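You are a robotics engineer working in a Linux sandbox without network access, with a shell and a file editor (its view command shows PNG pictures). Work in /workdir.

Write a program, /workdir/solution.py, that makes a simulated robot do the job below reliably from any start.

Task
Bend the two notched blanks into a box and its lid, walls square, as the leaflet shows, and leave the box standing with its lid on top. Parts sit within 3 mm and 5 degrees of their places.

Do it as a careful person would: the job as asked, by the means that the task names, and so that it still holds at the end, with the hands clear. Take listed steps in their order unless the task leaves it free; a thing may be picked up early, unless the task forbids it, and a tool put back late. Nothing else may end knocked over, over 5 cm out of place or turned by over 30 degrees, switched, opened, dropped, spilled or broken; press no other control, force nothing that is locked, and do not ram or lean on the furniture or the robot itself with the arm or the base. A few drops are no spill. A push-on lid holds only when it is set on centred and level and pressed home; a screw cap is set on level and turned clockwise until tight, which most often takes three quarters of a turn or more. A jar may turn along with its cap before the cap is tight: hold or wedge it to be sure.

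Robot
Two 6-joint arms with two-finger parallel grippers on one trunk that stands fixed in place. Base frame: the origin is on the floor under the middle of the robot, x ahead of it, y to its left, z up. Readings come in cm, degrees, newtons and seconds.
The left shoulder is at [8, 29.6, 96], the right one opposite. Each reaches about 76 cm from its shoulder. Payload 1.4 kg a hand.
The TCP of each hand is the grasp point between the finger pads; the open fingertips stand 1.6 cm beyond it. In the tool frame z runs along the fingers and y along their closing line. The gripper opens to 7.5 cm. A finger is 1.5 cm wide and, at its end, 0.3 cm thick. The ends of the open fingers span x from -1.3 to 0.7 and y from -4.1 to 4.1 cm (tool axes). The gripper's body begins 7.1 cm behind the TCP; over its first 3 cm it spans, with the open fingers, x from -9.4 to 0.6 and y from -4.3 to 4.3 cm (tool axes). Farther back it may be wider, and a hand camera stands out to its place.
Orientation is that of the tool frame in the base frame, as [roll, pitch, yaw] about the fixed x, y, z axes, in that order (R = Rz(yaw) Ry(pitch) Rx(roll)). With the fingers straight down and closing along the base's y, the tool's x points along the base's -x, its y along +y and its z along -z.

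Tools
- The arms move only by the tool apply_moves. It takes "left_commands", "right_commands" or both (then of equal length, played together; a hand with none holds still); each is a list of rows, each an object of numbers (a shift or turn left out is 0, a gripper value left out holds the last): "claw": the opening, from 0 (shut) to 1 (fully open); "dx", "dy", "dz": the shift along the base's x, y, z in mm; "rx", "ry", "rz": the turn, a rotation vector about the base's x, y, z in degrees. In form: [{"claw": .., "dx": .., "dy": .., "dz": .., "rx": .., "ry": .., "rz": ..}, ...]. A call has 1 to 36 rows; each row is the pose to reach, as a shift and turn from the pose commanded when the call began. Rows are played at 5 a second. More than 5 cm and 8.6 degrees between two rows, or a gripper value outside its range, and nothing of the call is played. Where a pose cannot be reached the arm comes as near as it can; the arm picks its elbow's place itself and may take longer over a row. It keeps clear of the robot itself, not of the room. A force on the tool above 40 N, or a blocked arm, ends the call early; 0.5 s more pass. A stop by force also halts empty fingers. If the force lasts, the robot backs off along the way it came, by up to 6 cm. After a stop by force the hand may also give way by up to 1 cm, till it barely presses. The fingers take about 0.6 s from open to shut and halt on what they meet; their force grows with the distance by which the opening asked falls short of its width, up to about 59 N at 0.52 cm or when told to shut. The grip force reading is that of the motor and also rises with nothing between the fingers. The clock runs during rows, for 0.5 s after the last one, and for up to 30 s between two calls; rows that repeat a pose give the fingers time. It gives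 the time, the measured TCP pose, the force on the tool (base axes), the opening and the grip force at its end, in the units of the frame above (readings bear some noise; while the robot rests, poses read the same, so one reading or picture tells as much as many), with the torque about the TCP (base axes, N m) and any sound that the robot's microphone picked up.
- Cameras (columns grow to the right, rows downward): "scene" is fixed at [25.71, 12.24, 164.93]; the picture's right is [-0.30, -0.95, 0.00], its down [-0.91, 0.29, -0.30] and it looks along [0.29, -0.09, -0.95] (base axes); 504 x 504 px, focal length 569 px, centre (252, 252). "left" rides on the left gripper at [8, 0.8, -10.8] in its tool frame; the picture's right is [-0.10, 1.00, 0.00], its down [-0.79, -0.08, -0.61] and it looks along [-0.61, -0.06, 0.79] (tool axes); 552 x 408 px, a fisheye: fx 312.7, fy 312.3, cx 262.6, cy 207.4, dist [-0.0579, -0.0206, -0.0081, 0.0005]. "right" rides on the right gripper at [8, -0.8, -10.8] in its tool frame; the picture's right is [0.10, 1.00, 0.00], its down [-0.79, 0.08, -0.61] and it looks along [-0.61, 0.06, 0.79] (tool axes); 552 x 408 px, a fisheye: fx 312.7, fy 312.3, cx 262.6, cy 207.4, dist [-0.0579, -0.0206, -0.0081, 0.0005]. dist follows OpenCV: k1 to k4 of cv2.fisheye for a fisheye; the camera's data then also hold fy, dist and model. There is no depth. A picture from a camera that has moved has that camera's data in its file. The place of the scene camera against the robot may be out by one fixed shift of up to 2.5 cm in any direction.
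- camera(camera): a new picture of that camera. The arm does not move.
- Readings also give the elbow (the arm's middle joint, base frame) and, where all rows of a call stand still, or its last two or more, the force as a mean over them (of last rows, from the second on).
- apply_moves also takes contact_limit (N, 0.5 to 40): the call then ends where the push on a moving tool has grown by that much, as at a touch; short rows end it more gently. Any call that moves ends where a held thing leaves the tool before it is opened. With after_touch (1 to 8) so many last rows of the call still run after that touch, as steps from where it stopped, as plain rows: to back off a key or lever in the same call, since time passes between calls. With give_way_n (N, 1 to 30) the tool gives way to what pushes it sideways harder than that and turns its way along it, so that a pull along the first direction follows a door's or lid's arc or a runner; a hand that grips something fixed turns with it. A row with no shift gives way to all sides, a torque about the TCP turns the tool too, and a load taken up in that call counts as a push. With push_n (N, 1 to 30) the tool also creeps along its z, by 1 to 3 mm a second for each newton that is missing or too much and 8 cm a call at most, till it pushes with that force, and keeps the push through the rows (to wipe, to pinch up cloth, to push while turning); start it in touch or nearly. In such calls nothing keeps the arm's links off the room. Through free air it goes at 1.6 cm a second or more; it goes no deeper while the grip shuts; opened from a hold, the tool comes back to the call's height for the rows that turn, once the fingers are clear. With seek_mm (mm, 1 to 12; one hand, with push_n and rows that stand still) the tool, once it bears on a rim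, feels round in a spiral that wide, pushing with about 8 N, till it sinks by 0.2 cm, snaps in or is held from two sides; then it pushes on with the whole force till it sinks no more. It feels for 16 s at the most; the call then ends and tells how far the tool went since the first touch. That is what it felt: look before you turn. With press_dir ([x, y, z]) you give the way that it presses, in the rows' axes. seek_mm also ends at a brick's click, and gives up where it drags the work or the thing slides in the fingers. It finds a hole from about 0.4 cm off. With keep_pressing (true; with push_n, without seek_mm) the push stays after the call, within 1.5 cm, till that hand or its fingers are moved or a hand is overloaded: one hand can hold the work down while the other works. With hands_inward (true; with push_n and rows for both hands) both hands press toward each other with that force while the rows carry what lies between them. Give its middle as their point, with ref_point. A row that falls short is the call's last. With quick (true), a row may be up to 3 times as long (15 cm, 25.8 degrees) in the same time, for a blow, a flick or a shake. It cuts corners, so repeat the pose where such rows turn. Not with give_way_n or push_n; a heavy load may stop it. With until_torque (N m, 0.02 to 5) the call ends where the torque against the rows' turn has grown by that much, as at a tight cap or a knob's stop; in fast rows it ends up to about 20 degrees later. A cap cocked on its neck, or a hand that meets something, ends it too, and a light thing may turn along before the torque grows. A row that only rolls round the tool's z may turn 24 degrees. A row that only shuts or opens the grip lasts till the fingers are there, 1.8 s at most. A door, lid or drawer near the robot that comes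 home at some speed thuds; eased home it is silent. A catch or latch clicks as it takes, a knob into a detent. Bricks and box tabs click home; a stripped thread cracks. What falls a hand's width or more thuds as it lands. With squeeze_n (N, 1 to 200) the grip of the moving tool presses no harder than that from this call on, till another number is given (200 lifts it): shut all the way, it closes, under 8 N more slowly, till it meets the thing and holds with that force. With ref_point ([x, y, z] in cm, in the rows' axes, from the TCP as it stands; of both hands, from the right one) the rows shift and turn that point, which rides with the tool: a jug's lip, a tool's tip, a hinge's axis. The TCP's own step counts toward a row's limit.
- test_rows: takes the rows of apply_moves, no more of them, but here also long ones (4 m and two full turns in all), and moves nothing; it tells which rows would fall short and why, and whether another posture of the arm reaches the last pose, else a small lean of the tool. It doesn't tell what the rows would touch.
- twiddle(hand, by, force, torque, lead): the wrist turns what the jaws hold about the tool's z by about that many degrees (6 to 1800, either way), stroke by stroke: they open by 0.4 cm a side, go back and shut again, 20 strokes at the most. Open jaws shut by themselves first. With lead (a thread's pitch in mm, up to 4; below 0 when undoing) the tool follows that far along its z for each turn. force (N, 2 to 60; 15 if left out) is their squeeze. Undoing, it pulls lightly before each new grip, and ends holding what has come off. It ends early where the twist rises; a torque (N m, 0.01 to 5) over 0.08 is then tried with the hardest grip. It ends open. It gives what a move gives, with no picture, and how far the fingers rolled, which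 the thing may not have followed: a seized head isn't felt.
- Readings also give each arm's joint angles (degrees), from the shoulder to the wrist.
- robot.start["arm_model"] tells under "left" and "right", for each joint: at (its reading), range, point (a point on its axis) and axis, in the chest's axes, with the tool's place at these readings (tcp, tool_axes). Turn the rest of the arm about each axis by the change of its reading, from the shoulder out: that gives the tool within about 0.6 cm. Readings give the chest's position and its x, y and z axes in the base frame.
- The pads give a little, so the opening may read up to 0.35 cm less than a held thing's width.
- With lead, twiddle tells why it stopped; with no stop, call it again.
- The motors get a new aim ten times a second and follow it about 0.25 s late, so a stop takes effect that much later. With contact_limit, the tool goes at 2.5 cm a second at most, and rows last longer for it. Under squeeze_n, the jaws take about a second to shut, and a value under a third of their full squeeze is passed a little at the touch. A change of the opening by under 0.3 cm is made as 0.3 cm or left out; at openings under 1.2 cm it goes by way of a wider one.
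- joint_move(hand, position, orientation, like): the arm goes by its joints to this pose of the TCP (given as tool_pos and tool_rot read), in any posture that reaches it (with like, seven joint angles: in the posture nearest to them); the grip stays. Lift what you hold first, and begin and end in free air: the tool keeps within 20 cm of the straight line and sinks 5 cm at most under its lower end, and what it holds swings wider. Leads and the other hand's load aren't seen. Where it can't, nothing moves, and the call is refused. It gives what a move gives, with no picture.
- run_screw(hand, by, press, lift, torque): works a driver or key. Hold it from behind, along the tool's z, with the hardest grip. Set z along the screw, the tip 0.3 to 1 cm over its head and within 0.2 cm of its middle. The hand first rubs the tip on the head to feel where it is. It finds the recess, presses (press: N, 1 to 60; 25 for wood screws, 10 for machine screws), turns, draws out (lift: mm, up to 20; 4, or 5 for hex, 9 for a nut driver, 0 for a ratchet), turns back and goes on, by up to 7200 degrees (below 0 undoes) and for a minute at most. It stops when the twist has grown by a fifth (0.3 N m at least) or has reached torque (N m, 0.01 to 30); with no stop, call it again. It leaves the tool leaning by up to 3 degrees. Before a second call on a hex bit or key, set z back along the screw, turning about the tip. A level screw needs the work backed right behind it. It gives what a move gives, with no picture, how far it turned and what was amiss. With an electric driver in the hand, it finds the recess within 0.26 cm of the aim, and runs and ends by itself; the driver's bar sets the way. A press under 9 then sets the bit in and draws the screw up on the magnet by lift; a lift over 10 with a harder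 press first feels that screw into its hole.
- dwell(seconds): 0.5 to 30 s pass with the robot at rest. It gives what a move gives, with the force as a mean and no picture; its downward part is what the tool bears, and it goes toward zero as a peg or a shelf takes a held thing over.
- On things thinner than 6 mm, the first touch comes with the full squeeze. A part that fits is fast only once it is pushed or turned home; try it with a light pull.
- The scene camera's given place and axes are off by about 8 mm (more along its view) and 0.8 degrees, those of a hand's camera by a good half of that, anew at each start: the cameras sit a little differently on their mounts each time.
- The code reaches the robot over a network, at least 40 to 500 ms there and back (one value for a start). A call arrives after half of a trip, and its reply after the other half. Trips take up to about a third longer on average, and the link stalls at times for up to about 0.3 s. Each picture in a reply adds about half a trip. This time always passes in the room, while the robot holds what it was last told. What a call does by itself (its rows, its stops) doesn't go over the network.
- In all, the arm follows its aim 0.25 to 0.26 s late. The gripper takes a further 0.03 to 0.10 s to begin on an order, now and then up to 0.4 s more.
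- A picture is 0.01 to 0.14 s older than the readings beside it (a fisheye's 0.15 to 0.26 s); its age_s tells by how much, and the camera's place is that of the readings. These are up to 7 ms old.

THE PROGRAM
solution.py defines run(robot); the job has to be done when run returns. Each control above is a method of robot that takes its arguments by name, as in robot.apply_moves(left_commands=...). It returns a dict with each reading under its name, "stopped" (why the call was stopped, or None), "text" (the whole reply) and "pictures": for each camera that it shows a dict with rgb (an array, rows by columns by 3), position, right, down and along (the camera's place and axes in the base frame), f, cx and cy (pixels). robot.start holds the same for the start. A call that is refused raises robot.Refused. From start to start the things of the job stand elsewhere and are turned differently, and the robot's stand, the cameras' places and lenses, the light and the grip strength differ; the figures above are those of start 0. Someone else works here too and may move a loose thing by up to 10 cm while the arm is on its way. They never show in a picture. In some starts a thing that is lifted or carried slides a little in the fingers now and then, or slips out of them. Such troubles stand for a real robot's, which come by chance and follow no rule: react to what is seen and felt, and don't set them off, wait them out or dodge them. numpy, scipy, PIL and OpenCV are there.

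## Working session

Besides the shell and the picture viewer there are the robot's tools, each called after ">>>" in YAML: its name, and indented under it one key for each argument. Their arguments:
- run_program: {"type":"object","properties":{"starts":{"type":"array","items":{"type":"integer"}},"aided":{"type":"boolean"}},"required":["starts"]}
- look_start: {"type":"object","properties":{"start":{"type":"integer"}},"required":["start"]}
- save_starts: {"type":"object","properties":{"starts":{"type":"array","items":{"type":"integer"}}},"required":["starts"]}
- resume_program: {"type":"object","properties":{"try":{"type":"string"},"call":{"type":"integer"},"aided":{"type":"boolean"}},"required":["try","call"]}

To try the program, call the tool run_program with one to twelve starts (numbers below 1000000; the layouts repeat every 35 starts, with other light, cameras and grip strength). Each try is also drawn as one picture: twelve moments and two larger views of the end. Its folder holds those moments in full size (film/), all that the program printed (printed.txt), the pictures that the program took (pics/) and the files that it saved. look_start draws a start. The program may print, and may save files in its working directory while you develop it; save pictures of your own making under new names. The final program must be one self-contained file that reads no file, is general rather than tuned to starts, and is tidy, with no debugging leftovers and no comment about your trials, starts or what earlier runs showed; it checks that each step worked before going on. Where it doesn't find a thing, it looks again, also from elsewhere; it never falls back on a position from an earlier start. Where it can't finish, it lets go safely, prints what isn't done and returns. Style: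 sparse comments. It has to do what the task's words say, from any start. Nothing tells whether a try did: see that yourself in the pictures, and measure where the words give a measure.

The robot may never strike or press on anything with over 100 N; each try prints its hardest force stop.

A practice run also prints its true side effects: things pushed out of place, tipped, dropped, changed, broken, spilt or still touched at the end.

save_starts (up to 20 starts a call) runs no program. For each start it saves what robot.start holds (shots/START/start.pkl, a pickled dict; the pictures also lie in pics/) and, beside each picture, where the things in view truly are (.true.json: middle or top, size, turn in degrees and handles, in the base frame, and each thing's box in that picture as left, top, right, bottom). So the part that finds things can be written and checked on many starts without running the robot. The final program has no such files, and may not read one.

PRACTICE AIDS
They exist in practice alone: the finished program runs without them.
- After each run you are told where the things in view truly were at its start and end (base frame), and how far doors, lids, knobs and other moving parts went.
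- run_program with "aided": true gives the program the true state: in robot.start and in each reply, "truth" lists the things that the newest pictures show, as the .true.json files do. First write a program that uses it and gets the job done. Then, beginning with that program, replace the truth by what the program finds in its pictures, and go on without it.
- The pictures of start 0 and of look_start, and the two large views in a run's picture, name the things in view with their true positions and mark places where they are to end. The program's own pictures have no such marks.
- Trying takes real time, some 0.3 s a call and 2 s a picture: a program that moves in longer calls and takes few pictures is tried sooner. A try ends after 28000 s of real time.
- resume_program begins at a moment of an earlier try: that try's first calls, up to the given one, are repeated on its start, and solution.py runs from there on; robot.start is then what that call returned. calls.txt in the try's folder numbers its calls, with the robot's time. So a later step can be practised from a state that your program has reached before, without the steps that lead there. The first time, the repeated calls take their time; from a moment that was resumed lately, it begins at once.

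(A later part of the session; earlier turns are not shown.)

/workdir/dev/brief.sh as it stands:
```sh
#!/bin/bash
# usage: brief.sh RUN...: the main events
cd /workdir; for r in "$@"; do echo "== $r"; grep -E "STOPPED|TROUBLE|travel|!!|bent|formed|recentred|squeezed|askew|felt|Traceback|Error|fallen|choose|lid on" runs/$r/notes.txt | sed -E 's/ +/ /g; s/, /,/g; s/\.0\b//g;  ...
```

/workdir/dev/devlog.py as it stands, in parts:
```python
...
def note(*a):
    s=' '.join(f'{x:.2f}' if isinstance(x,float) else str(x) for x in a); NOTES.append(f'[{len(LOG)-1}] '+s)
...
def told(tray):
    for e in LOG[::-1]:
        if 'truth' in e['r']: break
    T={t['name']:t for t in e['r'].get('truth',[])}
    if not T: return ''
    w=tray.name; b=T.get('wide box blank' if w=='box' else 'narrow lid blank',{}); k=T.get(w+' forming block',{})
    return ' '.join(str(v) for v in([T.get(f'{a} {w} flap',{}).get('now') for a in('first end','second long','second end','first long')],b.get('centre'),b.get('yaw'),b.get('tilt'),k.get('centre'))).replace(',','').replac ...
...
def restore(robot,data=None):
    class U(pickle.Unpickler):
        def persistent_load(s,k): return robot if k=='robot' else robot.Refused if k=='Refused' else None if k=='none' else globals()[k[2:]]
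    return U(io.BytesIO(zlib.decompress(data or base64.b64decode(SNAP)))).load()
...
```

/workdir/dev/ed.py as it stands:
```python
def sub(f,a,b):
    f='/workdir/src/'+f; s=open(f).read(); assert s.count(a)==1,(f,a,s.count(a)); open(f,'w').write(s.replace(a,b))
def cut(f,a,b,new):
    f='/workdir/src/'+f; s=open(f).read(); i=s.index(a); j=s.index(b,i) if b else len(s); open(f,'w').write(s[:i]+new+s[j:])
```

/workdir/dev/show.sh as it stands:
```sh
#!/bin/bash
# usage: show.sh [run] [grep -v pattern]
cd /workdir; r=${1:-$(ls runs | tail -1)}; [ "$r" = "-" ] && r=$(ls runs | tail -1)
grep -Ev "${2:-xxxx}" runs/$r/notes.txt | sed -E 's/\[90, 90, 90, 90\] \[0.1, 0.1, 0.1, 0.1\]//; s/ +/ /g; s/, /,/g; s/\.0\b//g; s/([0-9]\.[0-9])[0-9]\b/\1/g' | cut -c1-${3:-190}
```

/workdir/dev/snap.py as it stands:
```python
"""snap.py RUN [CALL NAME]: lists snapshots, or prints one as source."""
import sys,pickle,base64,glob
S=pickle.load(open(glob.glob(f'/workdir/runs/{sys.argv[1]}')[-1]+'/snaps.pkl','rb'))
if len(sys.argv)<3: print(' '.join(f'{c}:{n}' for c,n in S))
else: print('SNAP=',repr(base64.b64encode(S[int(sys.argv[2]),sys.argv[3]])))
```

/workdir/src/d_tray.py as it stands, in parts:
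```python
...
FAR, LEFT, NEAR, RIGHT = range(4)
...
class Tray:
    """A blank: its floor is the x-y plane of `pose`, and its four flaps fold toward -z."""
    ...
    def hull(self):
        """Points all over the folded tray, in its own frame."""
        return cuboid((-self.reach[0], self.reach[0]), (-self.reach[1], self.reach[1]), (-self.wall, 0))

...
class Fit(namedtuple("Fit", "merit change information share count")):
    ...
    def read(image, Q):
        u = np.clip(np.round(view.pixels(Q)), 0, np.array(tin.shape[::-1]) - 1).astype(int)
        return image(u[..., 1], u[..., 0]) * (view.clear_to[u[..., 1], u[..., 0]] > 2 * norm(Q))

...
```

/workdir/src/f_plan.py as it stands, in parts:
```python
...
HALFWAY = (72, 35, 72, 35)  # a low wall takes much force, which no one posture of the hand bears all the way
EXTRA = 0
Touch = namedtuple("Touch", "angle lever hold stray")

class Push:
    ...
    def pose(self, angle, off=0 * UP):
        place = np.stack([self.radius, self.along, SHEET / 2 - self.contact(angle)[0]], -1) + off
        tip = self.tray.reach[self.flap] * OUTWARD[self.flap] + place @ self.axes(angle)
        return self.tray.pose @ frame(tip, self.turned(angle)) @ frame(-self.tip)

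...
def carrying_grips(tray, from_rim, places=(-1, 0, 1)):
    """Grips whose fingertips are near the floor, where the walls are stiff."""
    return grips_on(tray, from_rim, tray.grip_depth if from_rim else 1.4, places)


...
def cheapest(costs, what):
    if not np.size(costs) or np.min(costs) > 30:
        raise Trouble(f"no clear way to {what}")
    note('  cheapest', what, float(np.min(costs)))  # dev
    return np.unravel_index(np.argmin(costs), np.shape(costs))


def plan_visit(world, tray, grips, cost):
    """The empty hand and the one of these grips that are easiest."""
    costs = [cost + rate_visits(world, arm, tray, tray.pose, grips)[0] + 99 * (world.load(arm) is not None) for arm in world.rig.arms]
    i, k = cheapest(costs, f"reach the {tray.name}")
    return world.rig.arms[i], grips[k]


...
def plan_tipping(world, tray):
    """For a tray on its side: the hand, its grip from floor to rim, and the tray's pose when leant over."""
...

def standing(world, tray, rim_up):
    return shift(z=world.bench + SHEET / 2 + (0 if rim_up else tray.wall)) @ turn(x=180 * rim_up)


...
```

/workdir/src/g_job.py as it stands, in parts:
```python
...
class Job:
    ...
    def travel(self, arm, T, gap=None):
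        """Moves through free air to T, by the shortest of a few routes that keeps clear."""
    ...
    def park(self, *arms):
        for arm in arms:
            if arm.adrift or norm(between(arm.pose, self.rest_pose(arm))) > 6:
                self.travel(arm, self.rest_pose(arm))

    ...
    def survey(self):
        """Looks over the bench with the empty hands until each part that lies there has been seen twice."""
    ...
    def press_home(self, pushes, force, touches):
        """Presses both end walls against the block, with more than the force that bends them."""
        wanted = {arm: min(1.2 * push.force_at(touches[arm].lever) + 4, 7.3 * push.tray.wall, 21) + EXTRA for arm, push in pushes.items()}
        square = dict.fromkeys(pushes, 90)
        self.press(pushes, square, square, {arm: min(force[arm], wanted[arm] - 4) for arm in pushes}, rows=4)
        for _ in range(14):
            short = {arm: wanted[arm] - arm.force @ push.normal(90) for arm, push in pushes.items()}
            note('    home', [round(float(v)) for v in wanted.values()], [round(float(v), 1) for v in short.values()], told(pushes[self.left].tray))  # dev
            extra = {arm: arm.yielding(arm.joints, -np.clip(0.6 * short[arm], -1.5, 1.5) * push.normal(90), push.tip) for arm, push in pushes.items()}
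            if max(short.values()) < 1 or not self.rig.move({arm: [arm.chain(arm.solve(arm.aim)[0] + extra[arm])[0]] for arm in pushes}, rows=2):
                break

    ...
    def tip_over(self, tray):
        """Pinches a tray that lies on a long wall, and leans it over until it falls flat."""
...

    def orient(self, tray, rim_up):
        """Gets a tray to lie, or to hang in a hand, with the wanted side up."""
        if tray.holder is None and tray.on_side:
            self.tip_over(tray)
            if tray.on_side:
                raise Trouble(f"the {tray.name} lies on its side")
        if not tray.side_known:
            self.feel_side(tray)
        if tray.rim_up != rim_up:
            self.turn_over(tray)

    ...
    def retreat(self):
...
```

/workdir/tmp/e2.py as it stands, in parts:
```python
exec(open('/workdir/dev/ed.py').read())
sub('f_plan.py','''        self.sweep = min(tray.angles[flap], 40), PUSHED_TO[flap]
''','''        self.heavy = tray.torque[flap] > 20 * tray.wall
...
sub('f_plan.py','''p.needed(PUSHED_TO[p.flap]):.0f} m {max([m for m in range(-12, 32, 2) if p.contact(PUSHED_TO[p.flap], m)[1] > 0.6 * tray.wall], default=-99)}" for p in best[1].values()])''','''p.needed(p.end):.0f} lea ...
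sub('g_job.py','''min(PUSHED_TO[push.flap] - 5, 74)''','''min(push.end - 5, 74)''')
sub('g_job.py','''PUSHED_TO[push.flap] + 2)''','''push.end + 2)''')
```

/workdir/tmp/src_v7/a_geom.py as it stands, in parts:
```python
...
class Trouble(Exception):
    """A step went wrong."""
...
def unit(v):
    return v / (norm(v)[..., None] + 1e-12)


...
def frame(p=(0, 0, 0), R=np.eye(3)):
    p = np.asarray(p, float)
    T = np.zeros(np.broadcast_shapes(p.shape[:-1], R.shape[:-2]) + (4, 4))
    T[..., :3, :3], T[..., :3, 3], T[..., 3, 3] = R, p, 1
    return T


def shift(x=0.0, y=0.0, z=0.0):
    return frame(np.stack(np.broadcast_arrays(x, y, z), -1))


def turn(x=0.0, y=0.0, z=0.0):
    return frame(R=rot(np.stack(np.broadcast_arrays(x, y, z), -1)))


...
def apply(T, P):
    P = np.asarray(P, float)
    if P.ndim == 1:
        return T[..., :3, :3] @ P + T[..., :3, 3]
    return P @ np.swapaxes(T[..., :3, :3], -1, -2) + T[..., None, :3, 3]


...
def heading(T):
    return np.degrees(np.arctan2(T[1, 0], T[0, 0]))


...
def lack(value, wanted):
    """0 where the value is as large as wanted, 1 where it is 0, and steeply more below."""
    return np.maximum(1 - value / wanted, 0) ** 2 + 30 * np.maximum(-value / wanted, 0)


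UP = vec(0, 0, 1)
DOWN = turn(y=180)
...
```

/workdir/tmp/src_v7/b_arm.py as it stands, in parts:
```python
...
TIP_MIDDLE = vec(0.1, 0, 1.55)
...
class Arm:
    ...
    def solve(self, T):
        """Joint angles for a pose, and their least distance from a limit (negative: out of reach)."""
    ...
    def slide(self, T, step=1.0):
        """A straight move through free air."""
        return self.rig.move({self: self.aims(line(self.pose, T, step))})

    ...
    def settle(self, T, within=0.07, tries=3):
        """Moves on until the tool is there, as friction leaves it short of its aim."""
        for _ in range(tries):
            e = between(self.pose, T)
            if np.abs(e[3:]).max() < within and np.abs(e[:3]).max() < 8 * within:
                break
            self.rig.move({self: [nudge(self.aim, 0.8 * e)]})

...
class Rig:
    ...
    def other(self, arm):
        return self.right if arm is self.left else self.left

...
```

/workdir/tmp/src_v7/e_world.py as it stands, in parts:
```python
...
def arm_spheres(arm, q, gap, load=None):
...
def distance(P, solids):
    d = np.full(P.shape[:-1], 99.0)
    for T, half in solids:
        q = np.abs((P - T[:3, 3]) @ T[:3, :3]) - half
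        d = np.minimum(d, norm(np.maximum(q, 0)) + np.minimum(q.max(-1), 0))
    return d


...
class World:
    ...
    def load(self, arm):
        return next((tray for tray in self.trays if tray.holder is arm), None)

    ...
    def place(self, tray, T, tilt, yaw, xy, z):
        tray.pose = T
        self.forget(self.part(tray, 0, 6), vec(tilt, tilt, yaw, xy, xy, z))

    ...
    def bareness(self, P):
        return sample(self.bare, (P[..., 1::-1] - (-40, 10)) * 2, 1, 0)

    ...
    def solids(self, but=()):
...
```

```bash
cd /workdir; python3 - <<'E'
exec(open('/workdir/dev/ed.py').read())
sub('g_job.py',' + EXTRA for',' for')
sub('f_plan.py','EXTRA = 0\n','')
E
python3 dev/snap.py 044_start12; dev/brief.sh 044_start12 | tail -12; cat dev/devlog.py | head -70
```

```text
0:work 8:survey 16:form 16:fold 26:stroke 57:squeeze 78:slew 96:fold 101:stroke 136:press_home 146:survey 154:slew 175:form 175:fold 180:stroke 224:squeeze 252:slew 273:fold 278:stroke 319:press_home 328:survey 336:slew 355:assemble 355:orient 355:turn_over 355:pick 425:work 425:survey 445:assemble 445:orient 447:work 447:survey 455:assemble 455:orient 457:work 457:survey 465:assemble 465:orient 467:work 467:survey 475:assemble 475:orient 477:work 477:survey 485:assemble 485:orient 487:work 487:survey 495:assemble 495:orient 497:work 497:survey 505:assemble 505:orient 507:work 507:survey 515:assemble 515:orient 517:work 517:survey 525:assemble 525:orient
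[475] lid on? -5.0 0.2 [92.8 89.1 64.8 90.7] [45.4 -5.2 79.1] -5 180 [45.3 -5.1 77.5]
[475] TROUBLE no clear way to reach the box [90.4 91.2 90.8 90.5] [45.7 1.8 77.6] 11 35 [44.2 9.4 78.2] | [92.8 89.
[485] lid on? -5.0 0.2 [92.8 89.1 64.8 90.7] [45.4 -5.2 79.1] -5 180 [45.3 -5.1 77.5]
[485] TROUBLE no clear way to reach the box [90.4 91.2 90.8 90.5] [45.7 1.8 77.6] 11 35 [44.2 9.4 78.2] | [92.8 89.
[495] lid on? -5.0 0.2 [92.8 89.1 64.8 90.7] [45.4 -5.2 79.1] -5 180 [45.3 -5.1 77.5]
[495] TROUBLE no clear way to reach the box [90.4 91.2 90.8 90.5] [45.7 1.8 77.6] 11 35 [44.2 9.4 78.2] | [92.8 89.
[505] lid on? -5.0 0.3 [92.8 89.1 64.8 90.7] [45.4 -5.2 79.1] -5 180 [45.3 -5.1 77.5]
[505] TROUBLE no clear way to reach the box [90.4 91.2 90.8 90.5] [45.7 1.8 77.6] 11 35 [44.2 9.4 78.2] | [92.8 89.
[515] lid on? -5.0 0.3 [92.8 89.1 64.8 90.7] [45.4 -5.2 79.1] -5 180 [45.3 -5.1 77.5]
[515] TROUBLE no clear way to reach the box [90.4 91.2 90.8 90.5] [45.7 1.8 77.6] 11 35 [44.2 9.4 78.2] | [92.8 89.
[525] lid on? -5.0 0.3 [92.8 89.1 64.8 90.7] [45.4 -5.2 79.1] -5 180 [45.3 -5.1 77.5]
[525] TROUBLE no clear way to reach the box [90.4 91.2 90.8 90.5] [45.7 1.8 77.6] 11 35 [44.2 9.4 78.2] | [92.8 89.


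# ---- development only
import pickle, traceback
np.set_printoptions(precision=2, suppress=True, linewidth=170)
LOG=[]; NOTES=[]
def note(*a):
    s=' '.join(f'{x:.2f}' if isinstance(x,float) else str(x) for x in a); NOTES.append(f'[{len(LOG)-1}] '+s)
def keep(**k): LOG[-1].setdefault('keep',[]).append(k)
def _strip(r): return {k:({c:{a:b for a,b in p.items() if a!='rgb'} for c,p in v.items()} if k=='pictures' else v) for k,v in r.items()}
class Proxy:
    def __init__(s,r): s._r=r; s.start=r.start; s.Refused=r.Refused; LOG.append(dict(name='start',kw={},r=_strip(r.start)))
    def __getattr__(s,n):
        def f(**kw):
            r=getattr(s._r,n)(**kw); LOG.append(dict(name=n,kw=kw,r=_strip(r)))
            if r.get('stopped'): note('STOPPED',r['stopped'][:150])
            for k in r:
                if 'out of reach' in k or 'sound' in k or 'hear' in k: note('!!',k,r[k])
            return r
        return f
def truth(name):
    for t in LOG[-1]['r'].get('truth',[]):
        if t['name']==name: return t
def flaps(w):
    return [ (truth(f'{a} {w} flap') or {}).get('now') for a in('first long','second long','first end','second end')]
def devrun(robot,f):
    try: f(Proxy(robot))
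    except Exception: NOTES.append(traceback.format_exc()); print(traceback.format_exc()[-150:])
    pickle.dump(LOG,open('log.pkl','wb')); open('notes.txt','w').write('\n'.join(NOTES)+'\n')
def told(tray):
    for e in LOG[::-1]:
        if 'truth' in e['r']: break
    T={t['name']:t for t in e['r'].get('truth',[])}
    if not T: return ''
    w=tray.name; b=T.get('wide box blank' if w=='box' else 'narrow lid blank',{}); k=T.get(w+' forming block',{})
    return ' '.join(str(v) for v in([T.get(f'{a} {w} flap',{}).get('now') for a in('first end','second long','second end','first long')],b.get('centre'),b.get('yaw'),b.get('tilt'),k.get('centre'))).replace(',','').replace('None','-')
def resumed(robot):
    job=Job(robot)
    for a in job.rig.arms:
        q=np.delete(robot.start[a.side+'_joint angles'],2)
        a.first=np.eye(4); a.first=inv(a.chain(q)[0])@a.reading
    return job
import io, base64, zlib
SNAPS={}
def _dump(o,robot):
    class P(pickle.Pickler):
        def persistent_id(s,x):
            if x is robot: return 'robot'
            if x is robot.Refused: return 'Refused'
            if isinstance(x,type) and globals().get(x.__name__) is x: return 'g:'+x.__name__
            if isinstance(x,np.ndarray) and x.ndim==3 and x.dtype=='u1': return 'none'
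    b=io.BytesIO(); P(b).dump(o); return zlib.compress(b.getvalue(),1)
def restore(robot,data=None):
    class U(pickle.Unpickler):
        def persistent_load(s,k): return robot if k=='robot' else robot.Refused if k=='Refused' else None if k=='none' else globals()[k[2:]]
    return U(io.BytesIO(zlib.decompress(data or base64.b64decode(SNAP)))).load()
def _snapped(name):
    f=getattr(Job,name)
    def g(self,*a):
        try: SNAPS.setdefault((len(LOG)-1,name),_dump((self,a),self.rig.robot))
        except Exception as e: note('nosnap',name,e)
        return f(self,*a)
    setattr(Job,name,g)
for _n in 'form fold stroke press_home squeeze slew pick turn_over cover survey set_down assemble work orient'.split():
    if hasattr(Job,_n): _snapped(_n)
_devrun=devrun
def devrun(robot,f):
    _devrun(robot,f); pickle.dump(SNAPS,open('snaps.pkl','wb'))
```

View /workdir/runs/044_start12/film.png

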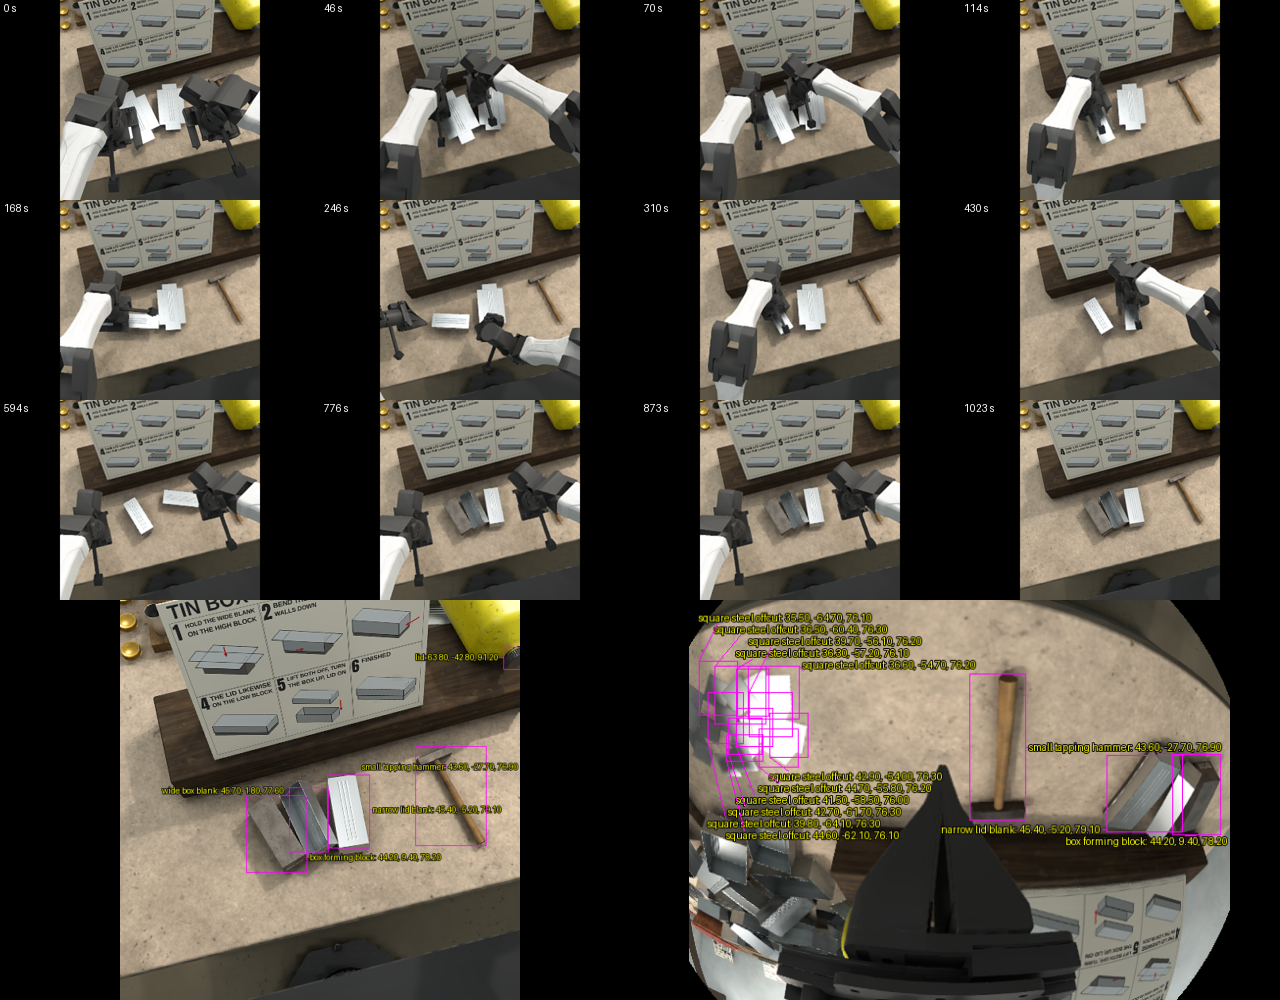

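```bash
cd /workdir; python3 - <<'E'
exec(open('/workdir/dev/ed.py').read())
sub('f_plan.py','''def standing(world''','''def plan_shoving(world, tray):
    """The hand, its pose behind one end of the tray, and the shift that pushes the tray to a freer place."""
    end, far, lean, way = (v.ravel() for v in np.meshgrid((-1, 1), (5, 8, 11, 14), np.arange(-30, 31, 10), (0, 180)))
    ahead, others = -end[:, None] * unit(tray.pose[:3, 0] * (1, 1, 0)), world.solids([tray])
    tips = apply(tray.pose, np.c_[end * tray.reach[FAR], 0 * end, 0 * end - tray.wall / 2]) - 1.8 * ahead - 0.3 * UP
    starts = frame(tips) @ turn(z=heading(tray.pose)) @ turn(y=lean) @ turn(z=way) @ DOWN @ frame(-TIP_MIDDLE)
    moves = frame(np.linspace(0, 1, 5)[:, None, None] * (far[:, None] + 1) * ahead)
    hulls = apply(moves @ tray.pose, tray.hull())
    free = distance(hulls, others)
    cost = 3 * np.maximum(free[0].min(-1) - free.min((0, 2)) - 0.3, 0) * (free.min((0, 2)) < 0) + (far / 12) ** 2 + (lean / 35) ** 2
    cost += 10 * lack(np.maximum(np.minimum(free[-1], world.bareness(hulls[-1])), 0), 3.5).mean(-1)
    costs = []
    for arm in world.rig.arms:
        q, room = arm.solve(moves @ starts)
        clear = np.minimum(world.room(arm_spheres(arm, q, 1.5), carried=tray).min(0), world.room(arm_spheres(arm, q[0], 1.5)))
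        costs.append(cost + 4 * lack(room.min(0) - 2, 20) + 6 * lack(np.maximum(clear, 0.1 * clear), 1.2) + 99 * (world.load(arm) is not None))
    i, k = cheapest(costs, f"push the {tray.name} free")
    return world.rig.arms[i], starts[k], moves[-1, k]


def hemmed_in(world, tray):
    try:
        plan_tipping(world, tray) if tray.on_side else plan_visit(world, tray, *carrying_grips(tray, tray.rim_up))
    except Trouble:
        return True
    return False


def standing(world''')
cut('g_job.py','    def orient(self','        if not tray.side_known:\n            self.feel_side','''    def shove(self, tray):
        """Pushes a tray out of a place where the open jaws have no room."""
        arm, start, move = plan_shoving(self.world, tray)
        self.park(self.rig.other(arm))
        self.travel(arm, shift(z=5) @ start, 1.5)
        arm.slide(start)
        arm.settle(start, 0.2)
        arm.slide(move @ start)
        arm.slide(shift(z=6) @ arm.pose)
        tray.pose, tray.side_known = move @ tray.pose, False
        note('  shoved', arm.side, move[:3, 3], told(tray))  # dev
        self.retreat()
        self.survey()

    def orient(self, tray, rim_up):
        """Gets a tray to lie, or to hang in a hand, with the wanted side up."""
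        for _ in range(4):
            if tray.holder is None and tray.vacated is not None and hemmed_in(self.world, tray):
                self.shove(tray)
            elif tray.holder is None and tray.on_side:
                self.tip_over(tray)
            else:
                break
        else:
            raise Trouble(f"the {tray.name} does not lie flat and free")
''')
E
sed -n '/def orient/,/def cover/p' src/g_job.py; cat > dev/x11.py <<'E'
Tray.resting=None; Tray.formed=True; Tray.side_known=True
def run(robot):
    job,args=restore(robot)
    note('state',job.box.holder,job.box.side_known,job.box.pose[:3,3])
    job.run()
E
dev/build.sh dev/x11.py 044_start12 425 survey
```

```text
    def orient(self, tray, rim_up):
        """Gets a tray to lie, or to hang in a hand, with the wanted side up."""
        for _ in range(4):
            if tray.holder is None and tray.vacated is not None and hemmed_in(self.world, tray):
                self.shove(tray)
            elif tray.holder is None and tray.on_side:
                self.tip_over(tray)
            else:
                break
        else:
            raise Trouble(f"the {tray.name} does not lie flat and free")
        if not tray.side_known:
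            self.feel_side(tray)
        if tray.rim_up != rim_up:
            self.turn_over(tray)

    def cover(self):
```

>>> resume_program:
  try: "044_start12"
  call: 425
  aided: true

```text
start 12: the program ran to its end; ended at 1050 s after 122 calls; force stops 0; side effects: none; picture: runs/066_start12/film.png
truly, at the start (base frame, cm): 
truly, at the end (base frame, cm): wide box blank middle [39.1, 0.4, 77.7], turned 15.0 degrees; narrow lid blank middle [45.4, -5.2, 79.1], turned -5.0 degrees; square steel offcut middle [36.6, -54.7, 76.2], turned 174.0 degrees; square steel offcut middle [42.9, -54.0, 76.3], turned 160.0 degrees; small tapping hammer middle [43.6, -27.7, 76.9], turned -170.0 degrees; square steel offcut middle [36.3, -57.2, 76.1], turned 104.0 degrees; square steel offcut middle [39.7, -56.1, 76.2], turned 148.0 degrees; square steel offcut middle [44.7, -55.8, 76.2], turned 137.0 degrees; square steel offcut middle [36.5, -60.4, 76.3], turned 118.0 degrees; square steel offcut middle [41.5, -58.5, 76.0], turned 111.0 degrees; lid middle [63.8, -42.8, 91.2], turned 97.0 degrees; box forming block middle [44.2, 9.4, 78.2], turned 18.0 degrees; square steel offcut middle [42.7, -61.7, 76.3], turned 178.0 degrees; square steel offcut middle [35.5, -64.7, 76.1], turned 143.0 degrees; first long lid flap middle [45.2, -8.1, 78.0], turned to 90.7 degrees (shut 0.0, open 90.0); square steel offcut middle [39.8, -64.1, 76.3], turned 154.0 degrees
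truly, parts that move: first long lid flap turns from 0 (shut) to 90 (open) degrees: 0 at the start, 0 to 90.7 on the way, 90.7 at the end; second long lid flap turns from 0 (shut) to 90 (open) degrees: 0.1 at the start, 0.1 to 89.1 on the way, 89.1 at the end; first long box flap turns from 0 (shut) to 90 (open) degrees: 90.5 at the start, 90.3 to 90.6 on the way, 90.6 at the end; second end lid flap turns from 0 (shut) to 90 (open) degrees: 0 at the start, 0 to 65 on the way, 64.8 at the end; first end lid flap turns from 0 (shut) to 90 (open) degrees: 0 at the start, 0 to 92.9 on the way, 92.8 at the end; second end box flap turns from 0 (shut) to 90 (open) degrees: 90.9 at the start, 90.8 to 90.9 on the way, 90.8 at the end; second long box flap turns from 0 (shut) to 90 (open) degrees: 91.2 at the start, 91.1 to 91.2 on the way, 91.2 at the end; first end box flap turns from 0 (shut) to 90 (open) degrees: 90.3 at the start, 90.3 to 90.5 on the way, 90.5 at the end
Looking again: no clear way to reach the box.
Looking again: no clear way to reach the box.
Looking again: no clear way to reach the box.
Looking again: no clear way to reach the box.
Looking again: no clear way to reach the box.
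Looking again: no clear way to reach the box.
Looking again: no clear way to reach the box.
Looking again: no clear way to reach the box.
Looking again: no clear way to reach the box.
Looking again: no clear way to reach the box.
Not done: the lid is not seen to be on the standing box
```

```bash
cd /workdir; dev/show.sh - ' see | lift |cheapest| entry ' 170 | head -50
```

```text
[0] state None False [32. -2. 79.2]
[8] fallen? 27.6 [45.7 2.5 78.8] -169 35
[8] choose [317. 301.]
[12] box [45.6 3.4 80.1] -169.8 [90. 89. 90. 91.]
[12] lid [45.4 -5.5 78.7] -4.4 [91. 88. 89. 88.]
[12] lid on? -5.0 0.2 [92.8 89.1 64.8 90.7] [45.4 -5.2 79.1] -5 180 [45.3 -5.1 77.5]
[20] shoved left [-5.9 -1.0 -0. ] [90.5 91.2 90.8 90.6] [39.1 0.4 77.7] 15 38 [44.2 9.4 78.2]
[30] TROUBLE no clear way to reach the box [90.5 91.2 90.8 90.6] [39.1 0.4 77.7] 15 38 [44.2 9.4 78.2] | [92.8 89.1 64.8 90.7] [45.4 -5.2 79.1] -5 180 [45.3 -5.1 77.5]
[40] box [38.8 2.1 80.1 ] -166.2 [90. 90. 89. 91.]
[40] lid [45.6 -5.7 78.7 ] -4.8 [91. 88. 89. 88.]
[40] lid on? -4.9 0.1 [92.8 89.1 64.8 90.7] [45.4 -5.2 79.1] -5 180 [45.3 -5.1 77.5]
[40] TROUBLE no clear way to reach the box [90.5 91.2 90.8 90.6] [39.1 0.4 77.7] 15 38 [44.2 9.4 78.2] | [92.8 89.1 64.8 90.7] [45.4 -5.2 79.1] -5 180 [45.3 -5.1 77.5]
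[50] box [38.9 2.1 80.1] -166.2 [90. 90. 89. 91.]
[50] lid [45.6 -5.6 78.7] -5.1 [90. 88. 89. 88.]
[50] lid on? -4.9 0.1 [92.8 89.1 64.8 90.7] [45.4 -5.2 79.1] -5 180 [45.3 -5.1 77.5]
[50] TROUBLE no clear way to reach the box [90.5 91.2 90.8 90.6] [39.1 0.4 77.7] 15 38 [44.2 9.4 78.2] | [92.8 89.1 64.8 90.7] [45.4 -5.2 79.1] -5 180 [45.3 -5.1 77.5]
[60] box [38.9 2.0 80.1] -166.4 [90. 89. 89. 91.]
[60] lid [45.6 -5.7 78.7] -5.2 [90. 88. 89. 88.]
[60] lid on? -4.9 0.1 [92.8 89.1 64.8 90.7] [45.4 -5.2 79.1] -5 180 [45.3 -5.1 77.5]
[60] TROUBLE no clear way to reach the box [90.5 91.2 90.8 90.6] [39.1 0.4 77.7] 15 38 [44.2 9.4 78.2] | [92.8 89.1 64.8 90.7] [45.4 -5.2 79.1] -5 180 [45.3 -5.1 77.5]
[70] box [38.9 2.0 80.1] -166.3 [90. 89. 89. 91.]
[70] lid [45.6 -5.7 78.7] -5.2 [90. 88. 89. 88.]
[70] lid on? -4.9 0.1 [92.8 89.1 64.8 90.7] [45.4 -5.2 79.1] -5 180 [45.3 -5.1 77.5]
[70] TROUBLE no clear way to reach the box [90.5 91.2 90.8 90.6] [39.1 0.4 77.7] 15 38 [44.2 9.4 78.2] | [92.8 89.1 64.8 90.7] [45.4 -5.2 79.1] -5 180 [45.3 -5.1 77.5]
[80] box [38.9 2.0 80.1] -166.3 [91. 89. 89. 91.]
[80] lid [45.6 -5.8 78.8] -5.0 [90. 88. 89. 88.]
[80] lid on? -4.9 0.1 [92.8 89.1 64.8 90.7] [45.4 -5.2 79.1] -5 180 [45.3 -5.1 77.5]
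[80] TROUBLE no clear way to reach the box [90.5 91.2 90.8 90.6] [39.1 0.4 77.7] 15 38 [44.2 9.4 78.2] | [92.8 89.1 64.8 90.7] [45.4 -5.2 79.1] -5 180 [45.3 -5.1 77.5]
[90] box [38.9 2.0 80.2] -166.3 [91. 89. 89. 91.]
[90] lid [45.6 -5.8 78.8] -5.1 [90. 88. 89. 88.]
[90] lid on? -4.9 0.1 [92.8 89.1 64.8 90.7] [45.4 -5.2 79.1] -5 180 [45.3 -5.1 77.5]
[90] TROUBLE no clear way to reach the box [90.5 91.2 90.8 90.6] [39.1 0.4 77.7] 15 38 [44.2 9.4 78.2] | [92.8 89.1 64.8 90.7] [45.4 -5.2 79.1] -5 180 [45.3 -5.1 77.5]
[100] box [38.9 2.0 80.2] -166.4 [91. 89. 89. 91.]
[100] lid [45.6 -5.8 78.8] -5.2 [90. 88. 89. 88.]
[100] lid on? -4.9 0.1 [92.8 89.1 64.8 90.7] [45.4 -5.2 79.1] -5 180 [45.3 -5.1 77.5]
[100] TROUBLE no clear way to reach the box [90.5 91.2 90.8 90.6] [39.1 0.4 77.7] 15 38 [44.2 9.4 78.2] | [92.8 89.1 64.8 90.7] [45.4 -5.2 79.1] -5 180 [45.3 -5.1 77.5]
[110] box [38.9 2.0 80.2] -166.3 [91. 89. 89. 91.]
[110] lid [45.6 -5.8 78.8] -5.0 [90. 88. 89. 88.]
[110] lid on? -4.9 0.1 [92.8 89.1 64.8 90.7] [45.4 -5.2 79.1] -5 180 [45.3 -5.1 77.5]
[110] TROUBLE no clear way to reach the box [90.5 91.2 90.8 90.6] [39.1 0.4 77.7] 15 38 [44.2 9.4 78.2] | [92.8 89.1 64.8 90.7] [45.4 -5.2 79.1] -5 180 [45.3 -5.1 77.5]
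[120] box [38.9 2. 80.2] -166.4 [91. 89. 89. 91.]
[120] lid [45.6 -5.8 78.9] -5.3 [90. 88. 89. 88.]
[120] lid on? -4.9 0.1 [92.8 89.1 64.8 90.7] [45.4 -5.2 79.1] -5 180 [45.3 -5.1 77.5]
[120] TROUBLE no clear way to reach the box [90.5 91.2 90.8 90.6] [39.1 0.4 77.7] 15 38 [44.2 9.4 78.2] | [92.8 89.1 64.8 90.7] [45.4 -5.2 79.1] -5 180 [45.3 -5.1 77.5]
```

```bash
cd /workdir; wc -l src/*.py; ls; ls dev | head -50; cat dev/build.sh; cat dev/x11.py
```

```text
    92 src/a_geom.py
   186 src/b_arm.py
   140 src/c_vision.py
   284 src/d_tray.py
   325 src/e_world.py
   356 src/f_plan.py
   691 src/g_job.py
  2074 total
__pycache__
bare.png
dev
pics
runs
shots
solution.py
src
start0
tmp
brief.sh
build.sh
devlog.py
e1.py
e2.py
e3.py
e4.py
e5.py
e6.py
e7.py
e8.py
e9.py
ed.py
lib0.py
mid.py
show.sh
snap.py
st.sh
tools.py
vis0.py
x1.py
x10.py
x11.py
x2.py
x3.py
x4.py
x5.py
x6.py
x7.py
x8.py
x9.py
#!/bin/bash
# usage: build.sh [experiment.py [RUN CALL NAME]]
cd /workdir
if [ -n "$1" ]; then cat src/[a-y]*.py dev/devlog.py $1 > solution.py; else cat src/*.py dev/devlog.py > solution.py; fi
if [ -n "$2" ]; then python3 dev/snap.py $2 $3 $4 >> solution.py; fi
cat >> solution.py <<'F'
_run = run
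def run(robot): devrun(robot, _run)
F
python3 -m py_compile solution.py
Tray.resting=None; Tray.formed=True; Tray.side_known=True
def run(robot):
    job,args=restore(robot)
    note('state',job.box.holder,job.box.side_known,job.box.pose[:3,3])
    job.run()
```

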